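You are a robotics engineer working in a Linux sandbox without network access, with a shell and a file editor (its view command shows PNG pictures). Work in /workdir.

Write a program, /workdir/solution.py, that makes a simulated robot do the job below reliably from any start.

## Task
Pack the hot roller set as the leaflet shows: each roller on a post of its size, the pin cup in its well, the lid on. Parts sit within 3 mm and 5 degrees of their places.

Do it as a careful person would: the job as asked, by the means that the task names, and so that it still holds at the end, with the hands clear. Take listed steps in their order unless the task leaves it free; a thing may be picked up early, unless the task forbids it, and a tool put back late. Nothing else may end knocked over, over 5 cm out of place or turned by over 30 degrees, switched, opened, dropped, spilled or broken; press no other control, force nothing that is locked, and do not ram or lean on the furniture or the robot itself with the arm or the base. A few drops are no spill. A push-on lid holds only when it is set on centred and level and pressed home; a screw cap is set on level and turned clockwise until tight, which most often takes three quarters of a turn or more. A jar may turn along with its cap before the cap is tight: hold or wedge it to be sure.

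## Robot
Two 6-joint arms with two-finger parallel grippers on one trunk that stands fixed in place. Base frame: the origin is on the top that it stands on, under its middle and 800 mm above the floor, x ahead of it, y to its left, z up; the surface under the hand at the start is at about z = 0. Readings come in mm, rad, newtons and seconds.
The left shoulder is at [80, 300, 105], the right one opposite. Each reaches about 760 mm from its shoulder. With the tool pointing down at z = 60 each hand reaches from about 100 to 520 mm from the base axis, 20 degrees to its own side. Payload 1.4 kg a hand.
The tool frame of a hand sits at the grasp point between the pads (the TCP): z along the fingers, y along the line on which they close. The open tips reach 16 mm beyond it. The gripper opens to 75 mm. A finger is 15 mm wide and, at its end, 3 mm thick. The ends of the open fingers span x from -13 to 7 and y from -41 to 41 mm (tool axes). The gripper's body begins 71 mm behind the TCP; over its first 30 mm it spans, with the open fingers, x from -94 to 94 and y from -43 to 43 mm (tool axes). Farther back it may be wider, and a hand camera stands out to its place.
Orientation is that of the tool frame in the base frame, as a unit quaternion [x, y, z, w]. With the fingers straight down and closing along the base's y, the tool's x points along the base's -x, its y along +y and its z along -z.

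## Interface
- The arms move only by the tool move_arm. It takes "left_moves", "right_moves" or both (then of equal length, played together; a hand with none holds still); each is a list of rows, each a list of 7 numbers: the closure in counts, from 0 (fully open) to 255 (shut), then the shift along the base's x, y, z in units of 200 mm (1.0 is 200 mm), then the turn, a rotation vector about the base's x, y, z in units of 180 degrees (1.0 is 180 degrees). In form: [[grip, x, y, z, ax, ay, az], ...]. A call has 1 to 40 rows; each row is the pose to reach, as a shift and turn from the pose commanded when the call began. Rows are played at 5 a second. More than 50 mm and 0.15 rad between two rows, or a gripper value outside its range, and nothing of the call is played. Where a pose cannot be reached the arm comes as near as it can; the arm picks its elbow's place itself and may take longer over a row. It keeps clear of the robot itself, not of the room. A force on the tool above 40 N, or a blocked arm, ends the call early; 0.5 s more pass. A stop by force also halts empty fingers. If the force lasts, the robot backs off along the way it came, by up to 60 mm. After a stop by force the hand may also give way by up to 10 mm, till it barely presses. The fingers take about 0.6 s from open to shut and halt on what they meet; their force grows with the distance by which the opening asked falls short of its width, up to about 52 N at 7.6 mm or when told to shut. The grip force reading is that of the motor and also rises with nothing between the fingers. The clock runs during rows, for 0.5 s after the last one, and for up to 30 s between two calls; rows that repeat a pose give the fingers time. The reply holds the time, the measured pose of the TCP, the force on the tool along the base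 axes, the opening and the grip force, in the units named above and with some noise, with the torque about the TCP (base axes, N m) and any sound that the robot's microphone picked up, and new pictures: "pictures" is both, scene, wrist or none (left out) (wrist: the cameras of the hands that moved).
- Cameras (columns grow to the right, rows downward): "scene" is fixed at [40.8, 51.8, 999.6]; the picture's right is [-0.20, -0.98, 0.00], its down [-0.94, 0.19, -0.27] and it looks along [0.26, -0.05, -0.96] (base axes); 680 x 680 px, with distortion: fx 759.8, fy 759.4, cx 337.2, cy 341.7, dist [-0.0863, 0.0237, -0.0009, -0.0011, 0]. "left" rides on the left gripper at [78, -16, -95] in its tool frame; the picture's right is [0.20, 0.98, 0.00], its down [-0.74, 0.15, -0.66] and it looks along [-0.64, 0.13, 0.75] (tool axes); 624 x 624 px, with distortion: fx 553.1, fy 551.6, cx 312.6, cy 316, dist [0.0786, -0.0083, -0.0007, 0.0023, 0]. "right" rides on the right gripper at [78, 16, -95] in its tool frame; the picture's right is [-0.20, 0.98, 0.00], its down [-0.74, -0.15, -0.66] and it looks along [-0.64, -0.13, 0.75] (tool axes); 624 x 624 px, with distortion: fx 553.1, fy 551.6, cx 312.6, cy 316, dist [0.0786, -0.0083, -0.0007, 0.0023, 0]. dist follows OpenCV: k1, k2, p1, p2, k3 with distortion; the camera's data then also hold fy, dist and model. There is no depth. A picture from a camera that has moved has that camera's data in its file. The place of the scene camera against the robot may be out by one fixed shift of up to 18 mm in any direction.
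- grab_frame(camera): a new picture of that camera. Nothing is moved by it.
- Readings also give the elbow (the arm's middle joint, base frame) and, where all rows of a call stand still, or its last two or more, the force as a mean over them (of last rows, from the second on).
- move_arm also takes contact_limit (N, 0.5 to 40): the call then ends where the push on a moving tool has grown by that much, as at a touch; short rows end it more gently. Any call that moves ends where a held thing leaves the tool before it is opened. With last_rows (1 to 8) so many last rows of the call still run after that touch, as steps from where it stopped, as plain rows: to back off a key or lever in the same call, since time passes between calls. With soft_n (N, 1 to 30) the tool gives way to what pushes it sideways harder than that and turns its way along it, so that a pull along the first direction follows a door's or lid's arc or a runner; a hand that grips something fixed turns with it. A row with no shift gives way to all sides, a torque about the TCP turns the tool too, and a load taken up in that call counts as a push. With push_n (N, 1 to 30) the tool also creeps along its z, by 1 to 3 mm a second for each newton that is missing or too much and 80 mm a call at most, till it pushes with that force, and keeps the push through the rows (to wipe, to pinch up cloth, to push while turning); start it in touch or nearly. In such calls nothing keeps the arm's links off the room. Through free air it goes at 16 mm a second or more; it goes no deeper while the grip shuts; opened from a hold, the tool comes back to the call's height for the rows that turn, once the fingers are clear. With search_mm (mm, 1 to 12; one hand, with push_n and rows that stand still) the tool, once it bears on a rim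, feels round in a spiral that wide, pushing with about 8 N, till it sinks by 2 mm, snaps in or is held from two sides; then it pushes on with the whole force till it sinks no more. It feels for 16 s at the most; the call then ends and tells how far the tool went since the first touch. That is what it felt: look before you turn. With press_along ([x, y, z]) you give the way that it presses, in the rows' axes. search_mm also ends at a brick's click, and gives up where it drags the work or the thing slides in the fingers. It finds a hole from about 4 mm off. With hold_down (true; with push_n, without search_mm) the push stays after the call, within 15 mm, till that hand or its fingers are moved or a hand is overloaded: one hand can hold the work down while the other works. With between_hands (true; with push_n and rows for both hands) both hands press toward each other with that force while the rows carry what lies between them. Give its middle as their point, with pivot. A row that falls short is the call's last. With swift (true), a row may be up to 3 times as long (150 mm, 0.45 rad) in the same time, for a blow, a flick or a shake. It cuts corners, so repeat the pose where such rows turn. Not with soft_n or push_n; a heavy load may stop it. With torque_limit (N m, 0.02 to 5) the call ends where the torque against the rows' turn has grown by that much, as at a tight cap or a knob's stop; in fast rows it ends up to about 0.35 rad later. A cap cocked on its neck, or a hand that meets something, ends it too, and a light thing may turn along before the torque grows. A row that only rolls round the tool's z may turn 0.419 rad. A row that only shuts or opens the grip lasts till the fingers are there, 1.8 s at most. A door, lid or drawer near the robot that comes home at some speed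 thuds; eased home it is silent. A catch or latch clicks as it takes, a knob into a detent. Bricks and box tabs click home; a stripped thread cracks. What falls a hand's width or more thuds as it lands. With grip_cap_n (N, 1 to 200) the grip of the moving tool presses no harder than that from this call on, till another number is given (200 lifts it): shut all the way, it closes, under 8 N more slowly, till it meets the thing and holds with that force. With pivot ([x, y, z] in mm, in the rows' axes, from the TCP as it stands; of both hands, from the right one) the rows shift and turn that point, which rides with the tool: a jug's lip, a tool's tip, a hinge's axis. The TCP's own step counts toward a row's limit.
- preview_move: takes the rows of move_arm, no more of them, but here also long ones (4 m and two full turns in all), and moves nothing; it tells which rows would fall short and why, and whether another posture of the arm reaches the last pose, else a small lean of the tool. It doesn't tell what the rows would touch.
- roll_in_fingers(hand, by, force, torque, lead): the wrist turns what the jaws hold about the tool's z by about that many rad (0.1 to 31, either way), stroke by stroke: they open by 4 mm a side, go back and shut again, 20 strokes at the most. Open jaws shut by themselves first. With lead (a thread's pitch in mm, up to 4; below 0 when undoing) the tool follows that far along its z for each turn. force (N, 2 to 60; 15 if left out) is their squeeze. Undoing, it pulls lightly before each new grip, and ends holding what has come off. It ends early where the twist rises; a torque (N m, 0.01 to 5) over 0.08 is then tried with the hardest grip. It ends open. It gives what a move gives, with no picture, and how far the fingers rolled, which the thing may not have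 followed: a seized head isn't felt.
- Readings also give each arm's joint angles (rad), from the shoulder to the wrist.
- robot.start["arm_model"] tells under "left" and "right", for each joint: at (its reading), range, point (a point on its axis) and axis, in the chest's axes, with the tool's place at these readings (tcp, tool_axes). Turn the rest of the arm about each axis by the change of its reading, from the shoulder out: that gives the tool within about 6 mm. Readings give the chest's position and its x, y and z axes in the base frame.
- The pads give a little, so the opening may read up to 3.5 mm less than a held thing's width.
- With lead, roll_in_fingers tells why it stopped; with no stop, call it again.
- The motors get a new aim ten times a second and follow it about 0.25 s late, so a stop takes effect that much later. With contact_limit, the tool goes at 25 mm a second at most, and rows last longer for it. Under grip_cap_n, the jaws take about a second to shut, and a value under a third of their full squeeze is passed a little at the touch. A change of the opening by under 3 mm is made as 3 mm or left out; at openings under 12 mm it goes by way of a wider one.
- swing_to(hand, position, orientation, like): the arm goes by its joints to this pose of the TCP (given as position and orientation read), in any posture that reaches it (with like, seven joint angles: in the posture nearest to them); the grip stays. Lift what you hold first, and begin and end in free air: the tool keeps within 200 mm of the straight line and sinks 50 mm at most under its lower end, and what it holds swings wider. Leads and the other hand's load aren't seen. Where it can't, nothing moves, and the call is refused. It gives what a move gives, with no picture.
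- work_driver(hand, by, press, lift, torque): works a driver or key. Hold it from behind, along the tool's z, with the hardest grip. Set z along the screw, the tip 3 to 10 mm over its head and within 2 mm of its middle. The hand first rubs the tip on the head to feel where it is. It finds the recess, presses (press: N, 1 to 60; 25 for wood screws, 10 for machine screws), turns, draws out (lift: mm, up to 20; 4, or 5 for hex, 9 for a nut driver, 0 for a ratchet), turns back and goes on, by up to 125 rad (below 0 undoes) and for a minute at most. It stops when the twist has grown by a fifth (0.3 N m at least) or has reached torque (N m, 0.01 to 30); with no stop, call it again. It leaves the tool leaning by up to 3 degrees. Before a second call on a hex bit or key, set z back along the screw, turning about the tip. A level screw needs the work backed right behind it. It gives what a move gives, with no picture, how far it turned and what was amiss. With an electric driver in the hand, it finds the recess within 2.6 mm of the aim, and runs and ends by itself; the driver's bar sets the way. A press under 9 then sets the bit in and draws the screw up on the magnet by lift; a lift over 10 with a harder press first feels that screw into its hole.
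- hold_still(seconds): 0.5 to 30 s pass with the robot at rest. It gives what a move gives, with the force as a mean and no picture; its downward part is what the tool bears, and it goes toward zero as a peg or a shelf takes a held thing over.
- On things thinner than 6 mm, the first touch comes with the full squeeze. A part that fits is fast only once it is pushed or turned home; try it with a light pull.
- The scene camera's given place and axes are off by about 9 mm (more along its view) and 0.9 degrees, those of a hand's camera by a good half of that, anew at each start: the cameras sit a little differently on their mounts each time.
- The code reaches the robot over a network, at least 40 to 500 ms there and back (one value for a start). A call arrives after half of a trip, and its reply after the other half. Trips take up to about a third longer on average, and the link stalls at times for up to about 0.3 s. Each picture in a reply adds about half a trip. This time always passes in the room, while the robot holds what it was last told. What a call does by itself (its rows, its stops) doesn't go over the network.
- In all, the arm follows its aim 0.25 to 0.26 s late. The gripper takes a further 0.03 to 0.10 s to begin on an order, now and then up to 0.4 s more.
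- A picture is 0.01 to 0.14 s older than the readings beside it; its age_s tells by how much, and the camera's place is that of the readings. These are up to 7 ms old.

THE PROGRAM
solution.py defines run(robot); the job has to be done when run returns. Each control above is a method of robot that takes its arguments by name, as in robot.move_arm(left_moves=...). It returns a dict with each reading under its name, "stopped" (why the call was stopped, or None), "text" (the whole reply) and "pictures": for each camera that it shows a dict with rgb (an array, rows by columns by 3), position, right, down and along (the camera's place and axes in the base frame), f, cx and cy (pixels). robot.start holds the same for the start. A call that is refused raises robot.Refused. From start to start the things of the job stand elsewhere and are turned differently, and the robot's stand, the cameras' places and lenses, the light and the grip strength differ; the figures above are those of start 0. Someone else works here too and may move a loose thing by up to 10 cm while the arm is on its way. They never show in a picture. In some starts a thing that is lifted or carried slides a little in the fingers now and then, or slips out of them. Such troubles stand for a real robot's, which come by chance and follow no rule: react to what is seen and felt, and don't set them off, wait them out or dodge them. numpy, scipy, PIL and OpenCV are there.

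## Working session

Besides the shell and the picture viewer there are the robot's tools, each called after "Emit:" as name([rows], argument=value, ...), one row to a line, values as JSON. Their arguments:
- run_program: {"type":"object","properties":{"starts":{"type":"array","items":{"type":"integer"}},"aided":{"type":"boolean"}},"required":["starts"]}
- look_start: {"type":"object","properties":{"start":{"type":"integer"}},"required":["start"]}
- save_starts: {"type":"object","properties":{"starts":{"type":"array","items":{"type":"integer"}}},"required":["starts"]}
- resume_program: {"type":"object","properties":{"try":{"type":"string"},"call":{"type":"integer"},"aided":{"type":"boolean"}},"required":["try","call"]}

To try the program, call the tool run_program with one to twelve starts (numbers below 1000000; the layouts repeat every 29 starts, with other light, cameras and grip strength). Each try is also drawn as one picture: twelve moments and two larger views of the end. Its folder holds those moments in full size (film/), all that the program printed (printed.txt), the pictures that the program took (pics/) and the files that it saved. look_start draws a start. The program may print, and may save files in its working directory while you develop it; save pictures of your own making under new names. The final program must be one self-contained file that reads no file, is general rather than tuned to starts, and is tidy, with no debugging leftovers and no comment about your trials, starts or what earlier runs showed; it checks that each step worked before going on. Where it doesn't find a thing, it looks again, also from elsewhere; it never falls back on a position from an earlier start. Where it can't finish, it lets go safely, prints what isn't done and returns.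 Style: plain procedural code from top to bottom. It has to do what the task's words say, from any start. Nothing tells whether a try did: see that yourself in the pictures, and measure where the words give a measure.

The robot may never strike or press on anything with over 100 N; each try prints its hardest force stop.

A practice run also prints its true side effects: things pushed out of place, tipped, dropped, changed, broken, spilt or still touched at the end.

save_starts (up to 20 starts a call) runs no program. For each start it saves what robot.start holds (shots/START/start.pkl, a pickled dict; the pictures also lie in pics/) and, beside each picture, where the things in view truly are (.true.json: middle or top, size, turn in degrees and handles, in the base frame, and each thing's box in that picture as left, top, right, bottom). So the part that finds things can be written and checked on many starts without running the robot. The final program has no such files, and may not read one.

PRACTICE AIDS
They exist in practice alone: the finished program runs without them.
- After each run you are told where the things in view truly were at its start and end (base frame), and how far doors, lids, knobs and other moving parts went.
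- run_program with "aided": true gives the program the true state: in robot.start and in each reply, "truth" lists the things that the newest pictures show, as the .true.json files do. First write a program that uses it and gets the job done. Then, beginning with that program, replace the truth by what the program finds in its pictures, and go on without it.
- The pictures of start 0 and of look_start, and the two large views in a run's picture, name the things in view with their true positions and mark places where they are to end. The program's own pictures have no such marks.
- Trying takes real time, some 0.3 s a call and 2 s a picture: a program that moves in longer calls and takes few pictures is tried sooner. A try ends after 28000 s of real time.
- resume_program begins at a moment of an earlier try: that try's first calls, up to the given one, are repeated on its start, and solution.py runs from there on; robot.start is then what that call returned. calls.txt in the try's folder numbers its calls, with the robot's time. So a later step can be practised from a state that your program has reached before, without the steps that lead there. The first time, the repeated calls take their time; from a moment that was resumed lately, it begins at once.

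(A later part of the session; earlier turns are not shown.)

```bash
cd /workdir/dev; cat p2.py
```

```text
# ---------------------------------------------------------------------------- finding and following things

LEAST_SUPPORT = {"mat": 0.5, **dict.fromkeys(HANDS, 0.68)}


def is_true(name, match):
    """Whether a fit is good enough.  Colours count only for rollers and the cup, loose on the table."""
    if match is None or match.weakest < 0.38 or match.support < LEAST_SUPPORT.get(name, 0.55):
        return False
    return name in ("case", "lid") or bool(S.frames[name].parent) or match.colour is None or match.colour > 0.25


def is_sure(name, match):
    """Whether a fit is good enough for a thing that was not expected."""
    least = 0.66 if name == "lid" else 0.6
    return match is not None and match.count > 50 and match.support > least and (match.colour or 0) > 0.5


def allow(name, shift, turn):
    """Allow that a thing has moved: between the pads, over the table, leaning across the mat's edge, or any way."""
    frame, T = S.frames[name], where(name)
    if frame.parent in HANDS:
        loosen(name, shift * np.array([1, 0.4, 1]), turn * np.array([0.4, 1, 0.4]), inverse(frame.pose))
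    elif frame.parent is None:
        on_edge = name not in ("case", "mat", "lid") and abs(beyond_mat(T[None, :3, 3])[0]) < 40
        height, lean = min(shift, 3) * (0.8 if on_edge else 0.12), min(turn, 6 * DEG) * (1 if on_edge else 0.05)
        middle = carry(T, np.array([[0, 0, ROLLER_HEIGHT / 2 * is_lying(name)]]))[0]
        loosen(name, (shift, shift, height), (lean, lean, turn), inverse(T) @ pose(middle))
    else:
        loosen(name, shift, turn)


def lay(name, T, shift, turn):
    set_frame(name, None, T, 0, 0)
    allow(name, shift, turn)


def follow(view, name, *allowances):
    """Correct the filter by one thing, allowing ever more (shift, turn) till it fits.

    Gives True where it was seen, False where it is not in its place, None where too little of that is in sight.
    """
    before, verdict = S.cov.copy(), None
    for shift, turn in allowances or [(0, 0)]:
        allow(name, shift, turn * DEG)
        match = fit(view, name)
        if is_true(name, match):
            correct(view.camera, name, match)
            return True
        verdict = False if match and match.count > 95 else verdict
        S.cov = before.copy()
    return verdict


def see_fingers(view, hand):
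    """Learn how a hand's camera sits on its mount, from the fingers in its picture."""
    arm = S.arms[hand]
    arm.fingers_seen = arm.fingers_seen or bool(follow(view, hand))


def picture(camera):
    return new_view(camera, S.robot.grab_frame(camera=camera)["pictures"][camera])


def at_rest():
    return [name for name in THINGS if name in S.frames and S.frames[name].parent not in HANDS]


def look(camera, skip=None):
    """Take a picture and set its camera by the things at rest.  Notes what it shows of each."""
    view = picture(camera)
    if camera in HANDS and not held_by(camera):
        see_fingers(view, camera)
    allowances = {"case": [(0.2, 0.05), (4, 1.5)]}
    view.shows = {name: follow(view, name, *allowances.get(name, [])) for name in at_rest() if name != skip}
    return view


def beyond_mat(points):
    """How far points lie outside the mat's edge; below zero on the mat."""
    if "mat" not in S.frames:
        return np.full(len(points), -100.0)
    return (np.abs(carry(inverse(where("mat")), points)[:, :2]) - MAT_HALF).max(1)


def table_spots(step, border=0):
    """A grid of points on the table and the mat."""
    x, y = np.meshgrid(*(np.arange(low - border, high + border + 1, step) for low, high in (TABLE_X, TABLE_Y)))
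    spots = np.c_[x.ravel(), y.ravel(), 0 * x.ravel()].astype(float)
    spots[:, 2] = MAT_HEIGHT * (beyond_mat(spots) < 0)
    return spots


def stances(kind):
    """The ways a thing can rest, each with a step round the vertical and a colour found at some height."""
    if kind in SIZES:
        radius, colour = FLANGE_RADIUS[kind], ROLLER_COLOUR[kind]
        lying = pose((-ROLLER_HEIGHT / 2, 0, radius), (0, 90 * DEG, 0))
        return [(np.eye(4), [0], colour, ROLLER_HEIGHT), (lying, range(0, 360, 15), colour, radius)]
    if kind == "cup":
        return [(np.eye(4), range(0, 180, 10), PURPLE, CUP_HEIGHT - 5)]
    if kind == "lid":
        return [(np.eye(4), range(0, 180, 4), TINTED, LID_HEIGHT)]
    return [(np.eye(4), range(0, 180, 8), WHITE, PLATE_TOP)]


def guesses(view, kind):
    """Poses on the table at which the picture has a thing's colours, and the lid's rim too, the best first."""
    step = {"case": 9, "lid": 6}.get(kind, 3)
    spots, eye = table_spots(step, 40), where(view.camera)
    from_room = inverse(eye)
    blur = 0.4 * step * view.focal[0] * max(-eye[2, 2], 0.3) / eye[2, 3]
    maps, directions = (cv2.GaussianBlur(image, (0, 0), blur) for image in (view.colours, view.directions))
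    found = []
    for stance, yaws, colour, height in stances(kind):
        chosen = spots[sample(maps, project(view, carry(from_room, spots + (0, 0, height))), colour) > 0.25]
        if not len(chosen):
            continue
        poses = np.array([pose(chosen, (0, 0, yaw * DEG)) @ stance for yaw in yaws])
        scores = np.array([colour_match(view, from_room @ batch, skin(kind), maps) for batch in poses])
        if kind == "lid":
            edges = np.vstack(rim(0, LID_HEIGHT, LID_HALF, 20) + rim(0, HANDLE_TOP, HANDLE_HALF, 15))
            scores += 5 * np.array([edge_match(view, from_room @ batch, edges, directions) for batch in poses])
        best, scores = scores.argmax(0), scores.max(0)
        for _ in range(6):
            n = scores.argmax()
            if scores[n] < 0.4:
                break
            found.append((scores[n], poses[best[n], n]))
            scores[np.linalg.norm(chosen - chosen[n], axis=1) < 5 * step] = 0
    return [T for _, T in sorted(found, key=lambda item: -item[0])]


def is_taken(name, T):
    """Whether a thing at T would stand in another one."""
    here = (kind_of(name), T)
    others = [(kind_of(other), where(other)) for other in THINGS
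              if other in S.frames and other not in (name, "mat") and S.frames[other].parent != name]
    return any(gaps(carry(A, BULK[a]), placed(OBSTACLES[b], B)).min() < -3.5
               for there in others for (a, A), (b, B) in ((here, there), (there, here)))


def find(view, names):
    """Search a picture for things whose place is not known, and take the best fits that do not clash."""
    trials = []
    for kind in dict.fromkeys(kind_of(name) for name in names):
        name = next(name for name in names if kind_of(name) == kind)
        doubt = (8, 6 * DEG) if kind == "case" else (3, 7 * DEG)
        for T in guesses(view, kind):
            for turned in (T, T @ about("z", np.pi))[:1 + (kind == "case")]:
                lay(name, turned, *doubt)
                match = fit(view, name)
                if is_sure(name, match):
                    trials.append((match.support + 0.5 * match.colour, kind, turned, match))
                del S.frames[name]
    for _, kind, T, match in sorted(trials, key=lambda trial: -trial[0]):
        name = next((name for name in names if kind_of(name) == kind and name not in S.frames), None)
        if name and not is_taken(name, where(view.camera) @ match.pose):
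            lay(name, T, 60, 30 * DEG)
            S.ends_known.discard(name)
            correct(view.camera, name, match)


def forget(name):
    """Give up a thing's place.  The search for it will begin there."""
    S.focus = where(name)[:3, 3] * (1, 1, 0)
    del S.frames[name]


def missing():
    return [name for name in THINGS if name not in S.frames and name != "mat"]


def seats(kind):
    """The places in the case for a kind of thing, in the case's frame."""
    if kind in SIZES:
        return [pose((POST_X[kind], y, PLATE_TOP)) for y in POST_Y]
    return [pose((0, WELL_Y, PLATE_TOP)) if kind == "cup" else pose((0, 0, LID_SEAT), (0, 0, 90 * DEG))]


def sits_in(name, seat):
    if name not in S.frames or S.frames[name].parent != "case":
        return False
    miss = inverse(seat) @ S.frames[name].pose
    height, lean = (2.2, 1.3 * DEG) if name == "lid" else (3, 5 * DEG)
    return np.hypot(*miss[:2, 3]) < 4 and miss[2, 3] < height and miss[2, 2] > np.cos(lean)


def is_packed(name):
    return name in THINGS[2:] and any(sits_in(name, seat) for seat in seats(kind_of(name)))


def free_seats(kind):
    return [seat for seat in seats(kind) if not any(sits_in(name, seat) for name in THINGS if kind_of(name) == kind)]


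def find_seated(view, name):
    for seat in free_seats(kind_of(name)):
        set_frame(name, "case", seat, 1, 1 * DEG)
        match = fit(view, name)
        if is_sure(name, match):
            correct(view.camera, name, match)
            return
        del S.frames[name]


def find_case(view):
    """Check the case against a picture, and search that for it where it is not in its place."""
    known = S.frames.get("case")
    if known is None or follow(view, "case", (0.2, 0.05), (4, 1.5)) is False:
        S.frames.pop("case", None)
        find(view, ["case"])
        if known and "case" not in S.frames:
            lay("case", known.pose, 3, 1 * DEG)
    if "case" in S.frames and "mat" not in S.frames:
        lay("mat", where("case"), 3, 0.5 * DEG)
        if not follow(view, "mat", (5, 1), (20, 3), (50, 6)):
            del S.frames["mat"]


def take_stock(view, strict=False):
    """Check the things at rest against a picture, and search it for those that are not in their places.

    A thing that is found nowhere else keeps its place, unless it is loose and the check is strict.
    """
    find_case(view)
    if "case" not in S.frames:
        return
    astray, covered = {}, "lid" in S.frames and S.frames["lid"].parent == "case"
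    for name in at_rest()[1:]:
        packed = is_packed(name)
        if name == "mat" or (packed and covered):
            follow(view, name)
        elif follow(view, name, *([] if packed else [(1, 1), (5, 5)])) is False:
            if packed or not strict:
                astray[name] = S.frames[name]
            forget(name)
    find(view, missing())
    for name in missing():
        if name in astray:
            set_frame(name, astray[name].parent, astray[name].pose, 1.5, 1 * DEG)
        elif kind_of(name) in map(kind_of, S.origins):
            find_seated(view, name)


# ---------------------------------------------------------------------------- room to move

def bulk(kind):
    """Points on a thing's outside."""
    if kind in SIZES:
        return np.vstack([ring(0, 0, z, FLANGE_RADIUS[kind], 8) for z in (0, 20, 41, 62)]
                         + [ring(0, 0, z, 0, 1) for z in (0, 31, 62)])[:, :3]
    half, top = {"cup": (CUP_HALF, CUP_HEIGHT), "lid": (LID_HALF, LID_HEIGHT), "case": ((85, 125), 36)}[kind]
    edges = box_edges((0, 0, top / 2), (*half, top / 2), top / 4)
    return np.vstack(edges)[:, :3]


def hand_points(width):
    """Points on the outside of a hand, in the tool frame."""
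    corners = finger_corners(width)
    corners[:, 0, :, 2] = 15
    fingers = [corners[:, n] + share * (corners[:, n + 1] - corners[:, n])
               for n, count in ((0, 3), (1, 4)) for share in np.arange(count + n) / count]
    fingers = np.reshape(fingers, (-1, 4, 3))
    fingers = np.concatenate([fingers, (fingers[:, :2] + fingers[:, 2:]) / 2], 1).reshape(-1, 3)
    return np.vstack([fingers, HAND_BODY])


def gaps(points, planes):
    """How far each point is at least from all the solids; below zero inside one."""
    flat = np.c_[points.reshape(-1, 3), np.ones(points.size // 3)].T.astype(np.float32)
    nearest = np.min([(solid.astype(np.float32) @ flat).max(0) for solid in planes], 0)
    return nearest.reshape(points.shape[:-1])


def obstacles(*without):
    """The solids in the room: table, camera pole, the arms' feet, the leaflet behind the mat, the things at rest."""
    parts = [[block((2000, 2000), -100, 0), column(52, 0, 30, *POLE[0, :2])], rod(*POLE, 60),
             *(placed([column(62, 0, 230), block((36, 104), 0, 16)], pose(arm.base)) for arm in S.arms.values())]
    if "mat" in S.frames:
        behind = where("mat") if where("mat")[0, 0] > 0 else where("mat") @ about("z", np.pi)
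        parts.append(placed([block((100, 260), -40, 290)], behind @ pose((162, 0, 0), (0, 0.3, 0)) @ pose((100, 0, 0))))
    parts += [placed(OBSTACLES[kind_of(name)], where(name)) for name in at_rest() if name not in without]
    return np.concatenate(parts)


def held_by(hand):
    return next((name for name in THINGS if name in S.frames and S.frames[name].parent == hand), None)


def has_lost(hand):
    return held_by(hand) and S.arms[hand].width < GRIP_WIDTH[kind_of(held_by(hand))] - 7


def moving_points(hand):
    """Points on a hand and on what it holds, in the tool frame."""
    points, name = hand_points(max(S.arms[hand].width, S.arms[hand].opening)), held_by(hand)
    return np.vstack([points, carry(S.frames[name].pose, BULK[kind_of(name)])]) if name else points


POLE = np.array([(-25.0, 0, 30), (-150, 0, 470)])
GRIP_WIDTH = {"cup": 2 * CUP_HALF[1], "lid": 2 * HANDLE_HALF[1], **{size: 2 * FLANGE_RADIUS[size] for size in SIZES}}
BULK = {kind: bulk(kind) for kind in (*SIZES, "cup", "lid", "case")}
OBSTACLES = {**SOLIDS, **{size: [column(FLANGE_RADIUS[size], 0, ROLLER_HEIGHT)] for size in SIZES}}
OBSTACLES["case"] = [block((85, 125), 0, 36), *SOLIDS["case"][1:3],
                     *(column(POST_RADIUS[size], 40, POST_TOP, x, y) for size, x in POST_X.items() for y in POST_Y)]
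OBSTACLES["mat"] = [block(MAT_HALF, -MAT_HEIGHT, 0)]
HAND_SPHERES = np.array([(93, 0, -113, 54), (-20, 0, -83, 113), (0, 45, 0, 52), (0, -45, 0, 52)], float)
HAND_BODY = np.vstack([*box_edges((-44, 0, -82), (45, 60, 15), 25), *box_edges((78, 0, -95), (18, 34, 18), 25),
                       ring(-44, 0, -150, 45, 8), ring(-85, 0, -170, 40, 8)])[:, :3]


# ---------------------------------------------------------------------------- moving

def joints_now(hand):
    return true_joints(S.arms[hand], S.arms[hand].q)


def joints_for(hand, T):
    return backward(S.arms[hand], inverse(where(hand + " base")) @ T @ inverse(S.frames[hand].pose))


def tools_at(hand, path):
    return where(hand + " base") @ forward(S.arms[hand], np.array(path))[0] @ S.frames[hand].pose


def from_link(points, a, b):
    """Distances of points from the stretch between a and b."""
    along = np.clip(((points - a) * (b - a)).sum(-1) / ((b - a) ** 2).sum(-1), 0, 1)
    return np.linalg.norm(points - a - along[..., None] * (b - a), axis=-1)


def leeway(hand, q):
    """How far an arm is from its joints' stops, from full stretch, from itself and from the pole; -1 out of reach."""
    arm = S.arms[hand]
    low = np.maximum(arm.limits[:, 0] + np.maximum(arm.offsets, 0), [-9, -9, 0.5, -9, -9, -9])
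    high = arm.limits[:, 1] + np.minimum(arm.offsets, 0)
    tool, _, points = forward(arm, np.nan_to_num(q - arm.offsets))
    centres, shoulder, elbow = carry(tool, HAND_SPHERES[:, :3]), points[1, ..., None, :], points[2, ..., None, :]
    room = np.minimum(from_link(centres, shoulder, elbow), from_link(centres, shoulder, shoulder * (1, 1, 0)))
    inward = -np.sign(arm.base[1] * arm.axes[0, 2]) * q[..., :1]
    margins = np.concatenate([q - low, high - q, (room - HAND_SPHERES[:, 3]) / 130, 106 * DEG - inward], -1)
    return np.nan_to_num(margins.min(-1), nan=-1)


def tool_pose(position, heading, pitch):
    """The tool with its fingers down, their tips swung forward by pitch, facing along heading."""
    return pose(position) @ about("z", heading) @ about("y", np.pi - pitch)


def heading_to(hand, point):
    return np.arctan2(*(np.asarray(point)[:2] - S.arms[hand].base[:2])[::-1])


def raised(T, height):
    return pose((0, 0, height)) @ T


def play(hand, path, pressing=False, **options):
    """Run through joint angles, one a row.

    A joint that is to move is aimed past its goal by its dead band.  All others, and at the end
    all joints unless pressing, are aimed at the middle of the band, where friction holds them still.
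    """
    arm = S.arms[hand]
    last, way, aims = joints_now(hand), np.zeros(6), []
    shift = arm.q - last + arm.sag
    for q in path:
        moving = np.abs(q - last) > 0.03 * DEG
        way, last = np.where(moving, np.sign(q - last), way), np.where(moving, q, last)
        lash = np.where(way != 0, way * BACKLASH - arm.lash, 0)
        aims.append(last + shift + lash + way * DEAD_BAND)
    centred = aims[-1] - way * DEAD_BAND
    aims += [aims[-1], aims[-1] if pressing else centred]
    first, before = forward(arm, arm.aim)[0], arm.q
    tools = forward(arm, np.array(aims))[0]
    rows = np.c_[np.full(len(aims), 255 * (1 - arm.opening / FULL_OPENING)), (tools[:, :3, 3] - first[:3, 3]) / 200,
                 Rotation.from_matrix(tools[:, :3, :3] @ first[:3, :3].T).as_rotvec() / np.pi]
    reply = S.robot.move_arm(**{hand + "_moves": rows.tolist()}, **options)
    trouble = reply["stopped"] or ("out of reach" if "out of reach" in reply["text"] else None)
    arm.aim, arm.parked = None if trouble else aims[-1], None
    take_readings(reply)
    if trouble:
        raise Setback(trouble)
    if not pressing:
        driven = (way != 0) & (np.abs(arm.q - before) > 0.15 * DEG)
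        arm.sag = arm.sag + 0.25 * driven * (centred - arm.sag - arm.q)
    if has_lost(hand):
        raise Setback(f"the {held_by(hand)} has left the fingers")


def between(hand, a, b, step):
    """Joint angles from a, left out, to b, so that the tool goes about `step` a row at most."""
    A, B = (forward(S.arms[hand], q)[0] for q in (a, b))
    way = max(np.linalg.norm(B[:3, 3] - A[:3, 3]), np.abs(b - a)[0] * np.hypot(*A[:2, 3]),
              np.abs(b - a)[0] * np.hypot(*B[:2, 3]), 330 * np.linalg.norm(to_twist(inverse(A) @ B)[3:]))
    return list(np.linspace(a, b, int(way / step) + 2)[1:])


def straight(hand, goal, step):
    """Joint angles along the straight line to a tool pose."""
    start = where(hand)
    twist = to_twist(inverse(start) @ goal)
    count = int(max(np.linalg.norm(twist[:3]), 200 * np.linalg.norm(twist[3:])) / step) + 1
    return joints_for(hand, start @ from_twist(np.linspace(0 * twist, twist, count + 1)[1:]))


def glide(hand, goal, step=8, **options):
    path = straight(hand, goal, step)
    if leeway(hand, path).min() < 0:
        raise Setback("out of reach")
    play(hand, path, **options)


def settle(hand, goal, tolerance, point=None, levers=(30, 30, 30)):
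    """Close in on a tool pose in free air, each time by those few joints that promise the least error.

    The error is taken at a point of the room, most of all across; turns count by their levers.
    """
    point = goal[:3, 3] if point is None else point
    weights = np.r_[1, 1, 0.3, levers]
    for _ in range(8):
        q = joints_now(hand)
        tools = tools_at(hand, q + np.vstack([np.zeros(6), 1e-3 * np.eye(6)]))
        errors = weights * np.array([to_twist(pose(-point) @ T @ inverse(goal) @ pose(point)) for T in tools])
        error, slopes = errors[0], (errors[1:] - errors[0]).T / 1e-3
        if np.linalg.norm(error) < tolerance:
            return
        options = []
        for chosen in (np.arange(1, 64)[:, None] >> np.arange(6)) & 1:
            step = -np.linalg.lstsq(slopes * chosen, error, rcond=1e-6)[0]
            left = np.linalg.norm(error + slopes @ step)
            options.append((left > 0.7 * tolerance, left ** 2 + np.sum((slopes * chosen * SCATTER) ** 2), step))
        play(hand, between(hand, q, q + min(options, key=lambda option: option[:2])[2], 8))


def climb(hand, q, points, height):
    """Joint angles that take the points up to a height: straight up, then by the shoulder alone."""
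    path = []
    T = tools_at(hand, [q])[0]
    while (lacking := height - carry(T, points)[:, 2].min()) > 1 and len(path) < 16:
        up = joints_for(hand, raised(T, min(lacking, 18)))
        q = up if leeway(hand, up) > 0.06 else q - (0, min(lacking, 18) / 450, 0, 0, 0, 0)
        T = tools_at(hand, [q])[0]
        path.append(q)
    return path


def safe_height():
    """A height above everything on the table."""
    tops = [where(name)[2, 3] + (HANDLE_TOP if name == "lid" else ROLLER_HEIGHT) for name in at_rest()]
    return max([MAT_HEIGHT + HANDLE_TOP, *tops]) + 16


def route(hand, goal):
    """Joint angles to a tool pose: directly where that is free, else up, over all things and down."""
    start, end = joints_now(hand), joints_for(hand, goal)
    points, solids_about, height = moving_points(hand), obstacles(), safe_height()

    def room(path):
        return gaps(carry(tools_at(hand, path), points), solids_about).min()

    direct = between(hand, start, end, 8)
    if room(direct) > min(20, max(room([start, end]) - 1, 3)) and leeway(hand, np.array(direct)).min() > 0:
        return between(hand, start, end, 25)
    up, down = ([q, *climb(hand, q, points, height)] for q in (start, end))
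    crossings = []
    for corner in (None, np.r_[up[-1][0], down[-1][1:]], np.r_[down[-1][0], up[-1][1:]]):
        stops = [up[-1], down[-1]] if corner is None else [up[-1], corner, down[-1]]
        way = [q for a, b in zip(stops, stops[1:]) for q in between(hand, a, b, 28)]
        crossings.append([[q, *climb(hand, q, points, height - 3)][-1] for q in way])
    return [*up[1:], *max(crossings, key=lambda way: min(room(way), 12)), *down[-2::-1]]


def travel(hand, goal):
    if leeway(hand, joints_for(hand, goal)) < 0:
        raise Setback("out of reach")
    path, rest = [joints_now(hand)], route(hand, goal)
    for q in rest:
        path += between(hand, path[-1], q, 33)
    for first in range(1, len(path), 30):
        play(hand, path[first:first + 30])


def grip(hand, opening, force=None):
    S.arms[hand].opening = min(opening, FULL_OPENING)
    options = {"grip_cap_n": force} if force else {}
    play(hand, [joints_now(hand)] * (5 if force else 1), **options)


def park(hand, degrees=70):
    """Swing an arm away to its own side, with the upper arm upright."""
    arm = S.arms[hand]
    if arm.parked != degrees:
        heading = np.sign(arm.base[1]) * degrees * DEG
        travel(hand, tool_pose(arm.base + (310 * np.cos(heading), 310 * np.sin(heading), 180), heading, 15 * DEG))
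        arm.parked = degrees


def other(hand):
    return HANDS[hand == "left"]


def viewpoint(hand, target, turn=0.0):
    """A tool pose from which the hand's camera sees a point, or None."""
    heading = heading_to(hand, target) + turn
    points, solids_about = moving_points(hand), obstacles()
    for pitch in np.array([10, 0, 20, -10, 30, -20, 40]) * DEG:
        for height in (190, 160):
            eye = carry(tool_pose((0, 0, height), heading, pitch), S.frames[hand + " camera"].pose[None, :3, 3])[0]
            back = (eye[2] - target[2]) * np.tan(pitch + 26 * DEG) * np.array([np.cos(heading), np.sin(heading)])
            T = tool_pose((*(target[:2] - back - eye[:2]), height), heading, pitch)
            if leeway(hand, joints_for(hand, T)) > 0.14 and gaps(carry(T, points), solids_about).min() > 25:
                return T
    return None


def overview(hand, target, side):
    """A tool pose from which the hand's camera looks down on a point from about a side, and how awkward that is."""
    around, slant, spin, nearer = S.rng.uniform(0, (2 * np.pi, 1, 2 * np.pi, 100), (20000, 4)).T
    eyes = (pose(target) @ about("z", around) @ about("y", np.pi - slant) @ about("z", spin)
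            @ pose(np.outer(nearer - 390, UP)) @ about("x", -12 * DEG))
    tools = eyes @ inverse(S.frames[hand + " camera"].pose)
    q = joints_for(hand, tools)
    cost = ((unit(eyes[:, :3, 3] - target) - unit(side)) ** 2).sum(1) / 0.3 ** 2 + (nearer / 35) ** 2
    cost += ((q[:, 4] - UPRIGHT[4]) / 0.6) ** 2 + (q[:, 5] / 1.6) ** 2
    fair = np.flatnonzero(leeway(hand, q) > 0.14)
    points, solids_about = moving_points(hand), obstacles()
    for n in fair[np.argsort(cost[fair])]:
        moved = carry(tools[n], points)
        if moved[:, 2].min() > safe_height() and moved[:, 0].max() < TABLE_X[1] and gaps(moved, solids_about).min() > 30:
            return cost[n] + 2 * bool(S.arms[hand].parked), hand, tools[n]
    return np.inf, hand, None


def go_over(target, hands=HANDS, side=UP):
    """Bring the camera that gets there best over a point.  Gives its hand, or None."""
    _, hand, T = min((overview(hand, target, side) for hand in hands), key=lambda option: option[0])
    if T is None:
        return None
    park(other(hand))
    travel(hand, T)
    if not held_by(hand) and S.arms[hand].opening < FULL_OPENING:
        grip(hand, FULL_OPENING)
    return hand


def look_down(target, hands=HANDS):
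    """Take stock of what lies round a point.  Gives the picture, or None."""
    hand = go_over(target, hands)
    if hand is None:
        return None
    view = picture(hand)
    if not held_by(hand):
        see_fingers(view, hand)
    take_stock(view, strict=S.arms[hand].calibrated)
    return view


def sweep(done, hands=HANDS):
    """Look down on the table part by part, outward from the focus, until done() or all of it has been seen."""
    spots = table_spots(30) + (0, 0, 30)
    near = np.linalg.norm(spots[:, None] - spots, axis=2) < 110
    unseen = gaps(spots, obstacles(*THINGS)) > 0
    while unseen.any() and not done():
        worth = unseen * np.exp(-np.linalg.norm((spots - S.focus) * (1, 0.6, 0), axis=1) / 130)
        best = np.argmax((near @ worth) * unseen)
        view = look_down(spots[best], hands)
        unseen[np.linalg.norm(spots - spots[best], axis=1) < 65] = False
        if view:
            points = carry(inverse(where(view.camera)), spots)
            inside = (np.abs(project(view, points) - view.size / 2) < 0.42 * view.size).all(1)
            arms = np.concatenate([arm_solids(hand) for hand in HANDS]) @ where(view.camera)
            unseen[inside & ~hidden(points, arms, 4)] = False
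    return done()


def calibrate(hand):
    """Learn an arm's errors by looking at the case from three postures that differ much."""
    arm, case = S.arms[hand], where("case")
    park(other(hand))
    views = [viewpoint(hand, carry(case, np.array([[0, y, PLATE_TOP]]))[0], turn * DEG)
             for y in (0, 80, -80) for turn in (0, 35, -35)]
    views, visited, seen = [T for T in views if T is not None], [], 0
    while views and seen < 3:
        apart = [min((np.linalg.norm(joints_for(hand, T) - q) for q in visited), default=0) for T in views]
        travel(hand, views.pop(int(np.argmax(apart))))
        visited.append(joints_now(hand))
        shown = look(hand).shows["case"]
        if shown is False:
            doubt_arm(hand, 0.7)
        seen = 0 if shown is False else seen + bool(shown)
    if seen < 2 or not arm.fingers_seen:
        raise Setback(f"the {hand} hand's camera does not find the case and the fingers")
    arm.calibrated = True


def is_lying(name):
    return abs(where(name)[2, 2]) < 0.5


def tell_ends(name):
    """Look at both ends of a fallen roller.  The closed one is that which shows more of the roller's colour."""
    kind, upended = kind_of(name), pose((0, 0, ROLLER_HEIGHT), (np.pi, 0, 0))
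    disc, shown = patch([ring(0, 0, ROLLER_HEIGHT, DISC_RADIUS[kind] / 2, 12)], UP, ROLLER_COLOUR[kind]), []
    for end in (np.eye(4), upended):
        T = where(name) @ end
        hand = go_over(T[:3, 3] + ROLLER_HEIGHT * T[:3, 2], side=T[:3, 2] + UP)
        view = hand and look(hand, skip=name)
        if view and follow(view, name, (1.5, 1.5), (7, 6)):
            seen = relation(view.camera, name)[0] @ end
            if unit(seen[:3, 3] + ROLLER_HEIGHT * seen[:3, 2]) @ seen[:3, 2] < -0.25:
                shown.append(colour_match(view, seen[None], disc, view.colours)[0])
                continue
        shown.append(0.4)
    if shown[1] > shown[0]:
        lay(name, where(name) @ upended, 2, 2 * DEG)
    S.ends_known.add(name)
```

```bash
cd /workdir/dev; cat p3.py
```

```text
# ---------------------------------------------------------------------------- planning

ENTRY = {"cup": WELL_TOP - PLATE_TOP, "lid": PLATE_TOP - LID_SEAT, **dict.fromkeys(SIZES, POST_TOP - PLATE_TOP)}
SQUEEZE = {"cup": 18, "lid": 45, **dict.fromkeys(SIZES, 28)}
HOVER = {"cup": 36, "lid": 45, **dict.fromkeys(SIZES, 66)}
LEVERS = {"cup": (20, 20, 30), "lid": (45, 45, 110), **dict.fromkeys(SIZES, (22, 22, 5))}
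APPROACH, LID_PRESS = 40, 35
SIDE_STEPS = ((0, 0), (0, 0), (2, 0), (-2, 0), (1, 3), (-1, -3), (3.5, -1.5), (-3.5, 1.5))


def symmetries(kind):
    return about("z", np.arange(0, 360, 10 if kind in SIZES else 180) * DEG)


def holds(kind):
    """Tool poses in a thing's frame by which it can be held, from all pitches."""
    if kind not in SIZES:
        return tool_pose((0, 0, 33 if kind == "cup" else 100.5), 0, np.arange(-35, 36, 5) * DEG)
    pitch = np.arange(-175, 181, 5) * DEG
    height = 31 + 19 * np.clip(np.cos(pitch) / 0.8, -1, 1)
    short = (20 - FLANGE_RADIUS[kind]) * ramp(np.abs(np.sin(pitch)), 0.6, 0.75)
    return tool_pose(np.outer(height, (0, 0, 1)), 0, pitch) @ pose(np.outer(-short, (0, 0, 1)))


def strain(hand, tools, name, gap, rise):
    """How awkward it is to bring a hand down to each tool pose from `rise` above; inf where it cannot be done."""
    cost = np.full(tools.shape[:-2], np.inf)
    fair = (tools[..., 2, 2] < -0.3) & (np.abs(tools[..., 2, 1]) < 0.25)
    q = joints_for(hand, tools[fair])
    margin = np.minimum(leeway(hand, q), leeway(hand, joints_for(hand, raised(tools[fair], rise))))
    fair[fair] = margin > 0.06
    q, margin, tools = q[margin > 0.06], margin[margin > 0.06], tools[fair]
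    if len(tools):
        points = carry(tools, hand_points(GRIP_WIDTH[kind_of(name)] + 2 * gap))
        tips = np.arange(points.shape[1]) < points.shape[1] - len(HAND_BODY)
        room = (gaps(points, obstacles(name)) - np.where(tips, 0, 4)).min(1)
        cost[fair] = ((np.arccos(-tools[:, 2, 2].clip(-1, 1)) / (25 * DEG)) ** 2 + (tools[:, 2, 1] / 0.08) ** 2
                      + ((q[:, 4] - UPRIGHT[4]) / (30 * DEG)) ** 2 + (q[:, 5] / (90 * DEG)) ** 2
                      + (np.maximum(0.22 - margin, 0) / 0.1) ** 2
                      + np.where(room > 1, (np.maximum(8 - room, 0) / 3) ** 2, np.inf)
                      + sum(10 * (np.abs(q - tried).max(1) < 0.2) for tried in S.arms[hand].barred))
    return cost


def access(name, places, gap, rise):
    """The strain for each hand, place, hold and symmetry."""
    kind = kind_of(name)
    tools = np.array(places)[:, None, None] @ symmetries(kind) @ holds(kind)[:, None]
    return np.array([strain(hand, tools, name, gap, rise) for hand in HANDS])


def free_places(name, lying=False):
    """Open places on the table at which a thing can be set down to take it anew."""
    kind = kind_of(name)
    spots, stance = table_spots(20, -60), stances(kind)[lying][0]
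    half = {"lid": np.hypot(*LID_HALF), "cup": 38}.get(kind, 38 if lying else 22)
    yaws = range(0, 360, 30) if lying else [0] if kind in SIZES else range(0, 180, 30)
    room = np.min([gaps(spots + (0, 0, z), obstacles(name, "mat")[1:]) for z in (12, 35)], 0) - half
    merit = np.minimum(room, 45) - np.abs(spots[:, 1]) / 10 - np.abs(spots[:, 0] - 160) / 20
    merit[(room < 12) | (np.abs(beyond_mat(spots)) < half)] = -np.inf
    places = []
    while len(places) < min(8 * len(yaws), 48) and merit.max() > -np.inf:
        best = spots[merit.argmax()]
        places += [pose(best, (0, 0, yaw * DEG)) @ stance for yaw in yaws]
        merit[np.linalg.norm(spots - best, axis=1) < 70] = -np.inf
    return places


def plan(name):
    """The hand, hold and finger gap with which to take a thing, and where to set it down if no seat can be reached."""
    kind = kind_of(name)
    finish = access(name, [where("case") @ seat for seat in free_seats(kind)], 3.5, HOVER[kind]).min((1, 3))
    best = None
    for gap, penalty in ((9, 0), (4, 4)):
        taking = access(name, [where(name)], gap, APPROACH)[:, 0] + penalty
        taking += 0.4 * np.array([bool(S.arms[hand].parked) for hand in HANDS])[:, None, None]
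        onward, places = finish[:, None], [None]
        if (taking.min(2) + finish).min() > 14:
            spare = free_places(name) + (free_places(name, True) if kind in SIZES and is_lying(name) else [])
            if spare:
                spots = access(name, spare, 9, APPROACH).min(3)
                later = (spots + finish[:, None]).min((0, 2))
                later = np.minimum(later, ((spots[:, :, None] + spots[:, None]).min((0, 3)) + later + 8).min(1))
                onward, places = np.concatenate([onward, spots + later[:, None] + 8], 1), [None, *spare]
        total = taking[:, None] + onward[..., None]
        hand, place, hold, turn = np.unravel_index(total.argmin(), total.shape)
        if total.min() < (best.cost if best else np.inf):
            best = SimpleNamespace(name=name, cost=total.min(), hand=HANDS[hand], gap=gap, stop_at=places[place],
                                   hold=symmetries(kind)[turn] @ holds(kind)[hold])
        if best and best.cost < 4:
            break
    return best


# ---------------------------------------------------------------------------- taking and placing

def take(job):
    """Take a thing as planned and lift it.  Nothing is touched where things turn out to have been moved."""
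    name, hand, kind, arm = job.name, job.hand, kind_of(job.name), S.arms[job.hand]
    arm.opening = min(GRIP_WIDTH[kind] + 2 * job.gap, FULL_OPENING)
    planned = where(name) @ job.hold
    arm.barred.append(joints_for(hand, planned))
    travel(hand, raised(planned, APPROACH))
    view = look(hand, skip=name)
    if not follow(view, name, (1.5, 1.5), (7, 6)):
        forget(name)
        raise Setback(f"the {name} is not where it was")
    if False in view.shows.values():
        take_stock(view)
    goal = where(name) @ job.hold
    if is_packed(name) or np.linalg.norm((goal - planned)[:3, 3]) > 12:
        arm.barred.pop()
        return
    if not np.isfinite(strain(hand, goal[None], name, job.gap, APPROACH)[0]):
        return
    settle(hand, raised(goal, APPROACH - 5), job.gap / 3.5)
    glide(hand, goal)
    if (where(hand) - goal)[2, 3] > 6:
        raise Setback(f"the fingers do not get down beside the {name}")
    settle(hand, goal, 1.5)
    grip(hand, 0, SQUEEZE[kind])
    if not -6 < arm.width - GRIP_WIDTH[kind] < 4:
        raise Setback(f"the fingers do not close rightly on the {name}")
    arm.barred.pop()
    arm.tries = 0
    if S.frames[name].parent is None:
        S.origins[name] = where(name)
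    in_hand = inverse(where(hand)) @ where(name)
    off_centre = (in_hand @ job.hold)[1, 3]
    set_frame(name, hand, pose((0, -off_centre, 0)) @ in_hand, 1.5, 1.5 * DEG)
    glide(hand, raised(where(hand), 25))


def choose(name, places, rise):
    """Of some places for a held thing, the easiest one's number and the turn to give the thing there."""
    frame, kind = S.frames[name], kind_of(name)
    cost = strain(frame.parent, np.array(places)[:, None] @ symmetries(kind) @ inverse(frame.pose), name, 3.5, rise)
    place, turn = np.unravel_index(cost.argmin(), cost.shape)
    return (place, symmetries(kind)[turn]) if np.isfinite(cost.min()) else (None, None)


def tool_for(name, T, height=0.0):
    """The tool pose that brings a held thing to so much above the pose T."""
    return raised(T, height) @ inverse(S.frames[name].pose)


def height_over(name, T):
    return (inverse(T) @ where(name))[2, 3]


def look_in_hand(name):
    """Learn how a held thing lies in the fingers.  Gives what the picture shows of the things at rest."""
    view = look(S.frames[name].parent)
    return view.shows if follow(view, name, (1.2, 1.2), (4, 6), (9, 18)) else None


def look_over_case(name):
    """Learn how a held thing lies over the case."""
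    hand, shows = S.frames[name].parent, look_in_hand(name)
    if shows is None:
        raise Setback(f"the {name} is not seen in the fingers")
    packed = [seen for key, seen in shows.items() if is_packed(key)]
    if not shows["case"] and packed.count(True) < 2 and False in (shows["case"], *packed):
        doubt_arm(hand, 0.15)
        withdraw(hand)
        look_down(where("case")[:3, 3], [other(hand)])
        raise Setback("the case is not where it was")


def withdraw(hand):
    path = climb(hand, joints_now(hand), np.zeros((1, 3)), where(hand)[2, 3] + APPROACH)
    play(hand, [q for a, b in zip([joints_now(hand), *path], path) for q in between(hand, a, b, 9)])


def let_go(name, parent):
    """Open the fingers a little, and leave the thing on its new parent."""
    hand, T = S.frames[name].parent, where(name)
    set_frame(name, parent, inverse(where(parent)) @ T, 1.0, 1 * DEG)
    grip(hand, GRIP_WIDTH[kind_of(name)] + 7)
    withdraw(hand)


def set_down(name, places):
    """Stand a held thing on the table: at one of some places, else where it was taken from."""
    hand = S.frames[name].parent
    for places in (places, [T for T in [S.origins.get(name)] if T is not None and not is_taken(name, T)]):
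        place, turn = choose(name, places, 25) if places else (None, None)
        if place is not None:
            break
    else:
        raise Setback(f"there is no place to set the {name} down")
    T = places[place] @ turn
    travel(hand, tool_for(name, T, 25))
    look_in_hand(name)
    glide(hand, tool_for(name, T, 6))
    glide(hand, tool_for(name, T, -1.5), 3, pressing=True)
    let_go(name, None)
    lay(name, T, 3, 3 * DEG)


def dip(name, home, depth):
    """Lower a held thing towards its home, through the first millimetres by the shoulder alone."""
    hand, entry = S.frames[name].parent, ENTRY[kind_of(name)]
    q, height, shoulder = joints_now(hand), height_over(name, home), 0.01 * np.eye(6)[1]
    sink = height - (inverse(home) @ tools_at(hand, q + shoulder) @ S.frames[name].pose)[2, 3]
    path = np.linspace(q, q + shoulder * (height - entry + 3) / sink, 4)[1:]
    deep = joints_for(hand, tool_for(name, home, entry - depth))
    play(hand, [*path, *between(hand, path[-1], deep, 3)], pressing=True)


def seat(name):
    """Bring a held thing home in the case.  Gives False where it cannot get there as it is held."""
    hand, kind = S.frames[name].parent, kind_of(name)
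    free, entry, aside = free_seats(kind), ENTRY[kind], np.eye(4)
    place, turn = choose(name, [where("case") @ T for T in free], HOVER[kind])
    if place is None:
        return False

    def home():
        return where("case") @ aside @ free[place] @ turn

    if kind == "lid":
        q = joints_for(hand, tool_for(name, home(), HOVER[kind]))
        travel(hand, tools_at(hand, [q, *climb(hand, q, moving_points(hand), safe_height())][-1]))
        look_over_case(name)
    travel(hand, tool_for(name, home(), HOVER[kind]))
    look_over_case(name)
    for x, y in SIDE_STEPS:
        aside = pose((x, y, 0))
        glide(hand, tool_for(name, home(), entry + 5))
        look_over_case(name)
        settle(hand, tool_for(name, home(), entry + 3), 0.8, raised(home(), entry)[:3, 3], LEVERS[kind])
        dip(name, home(), 10)
        if height_over(name, home()) < entry - 5:
            break
    else:
        raise Setback(f"the {name} does not go in")
    glide(hand, tool_for(name, home(), -2), 6, pressing=True)
    if kind == "lid":
        play(hand, straight(hand, tool_for(name, home(), -LID_PRESS), 4), pressing=True)
        glide(hand, tool_for(name, home(), -1))
    let_go(name, "case")
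    if not follow(look(hand, skip=name), name, (1, 1), (4, 3)):
        forget(name)
    elif is_packed(name):
        S.arms[hand].barred.clear()
        set_frame(name, "case", free[place] @ turn, (0.8, 0.8, 0.3), 0.7 * DEG)
    return True


# ---------------------------------------------------------------------------- the job

def get_bearings():
    """Find the case, learn both arms' errors from it, and find all that is missing."""
    if "case" not in S.frames and not any(sweep(lambda: "case" in S.frames, [hand]) for hand in HANDS):
        raise Setback("the case is not to be found")
    for hand in sorted(HANDS, key=lambda hand: bool(S.arms[hand].parked)):
        if not S.arms[hand].calibrated:
            calibrate(hand)
    if not sweep(lambda: not missing()):
        for hand in HANDS:
            park(hand)
        take_stock(look("scene"))
    if missing():
        raise Setback(f"the {missing()[0]} is not to be found")


def due():
    """The kind of thing that the leaflet calls for next, or None."""
    return next((kind_of(name) for name in THINGS[2:] if not is_packed(name)), None)


def advance(kind):
    """Do the next thing that is needed to pack one of a kind."""
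    for hand, arm in S.arms.items():
        name = held_by(hand)
        if name:
            arm.tries += 1
            park(other(hand))
            if kind_of(name) != kind or arm.tries > 3 or not seat(name):
                set_down(name, free_places(name))
            return
    if missing() or not all(arm.calibrated for arm in S.arms.values()):
        get_bearings()
        return
    if kind == "lid":
        look_down(where("case")[:3, 3])
        if missing() or due() != kind:
            return
    names = [name for name in THINGS if kind_of(name) == kind and not is_packed(name)]
    for name in names:
        if kind in SIZES and is_lying(name) and name not in S.ends_known:
            tell_ends(name)
    jobs = [plan(name) for name in names]
    if not any(jobs):
        look_down(where(names[0])[:3, 3])
        raise Setback(f"neither hand can get at what is due: {kind}")
    job = max(filter(None, jobs), key=lambda job: job.cost)
    park(other(job.hand))
    take(job)
    if held_by(job.hand) and job.stop_at is not None:
        set_down(job.name, [job.stop_at])


def recover():
    """After a setback: give up what has left the fingers, and get the hands clear."""
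    for hand, arm in S.arms.items():
        if has_lost(hand):
            forget(held_by(hand))
        if arm.opening == 0 and not held_by(hand):
            grip(hand, arm.width + 8)
        if carry(where(hand), moving_points(hand))[:, 2].min() < safe_height():
            withdraw(hand)


def give_up():
    """Put down what is held and take the arms away."""
    for hand in HANDS:
        try:
            recover()
            if held_by(hand):
                set_down(held_by(hand), free_places(held_by(hand)))
            park(hand)
        except (Setback, S.robot.Refused) as trouble:
            print("While clearing up:", trouble)
    print("Not done:", ", ".join(name for name in THINGS[2:] if not is_packed(name)) or "the last check")


def run(robot):
    begin(robot)
    troubled, troubles = False, []
    for _ in range(120):
        try:
            if troubled:
                recover()
                troubled = False
            elif due() is None:
                for hand in HANDS:
                    park(hand)
                print("The set is packed.")
                return
            else:
                advance(due())
        except (Setback, robot.Refused) as trouble:
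            print("Setback:", trouble)
            troubled = True
            troubles.append(str(trouble))
            if len(troubles) > 25 or troubles.count(troubles[-1]) > 5:
                break
    give_up()
```

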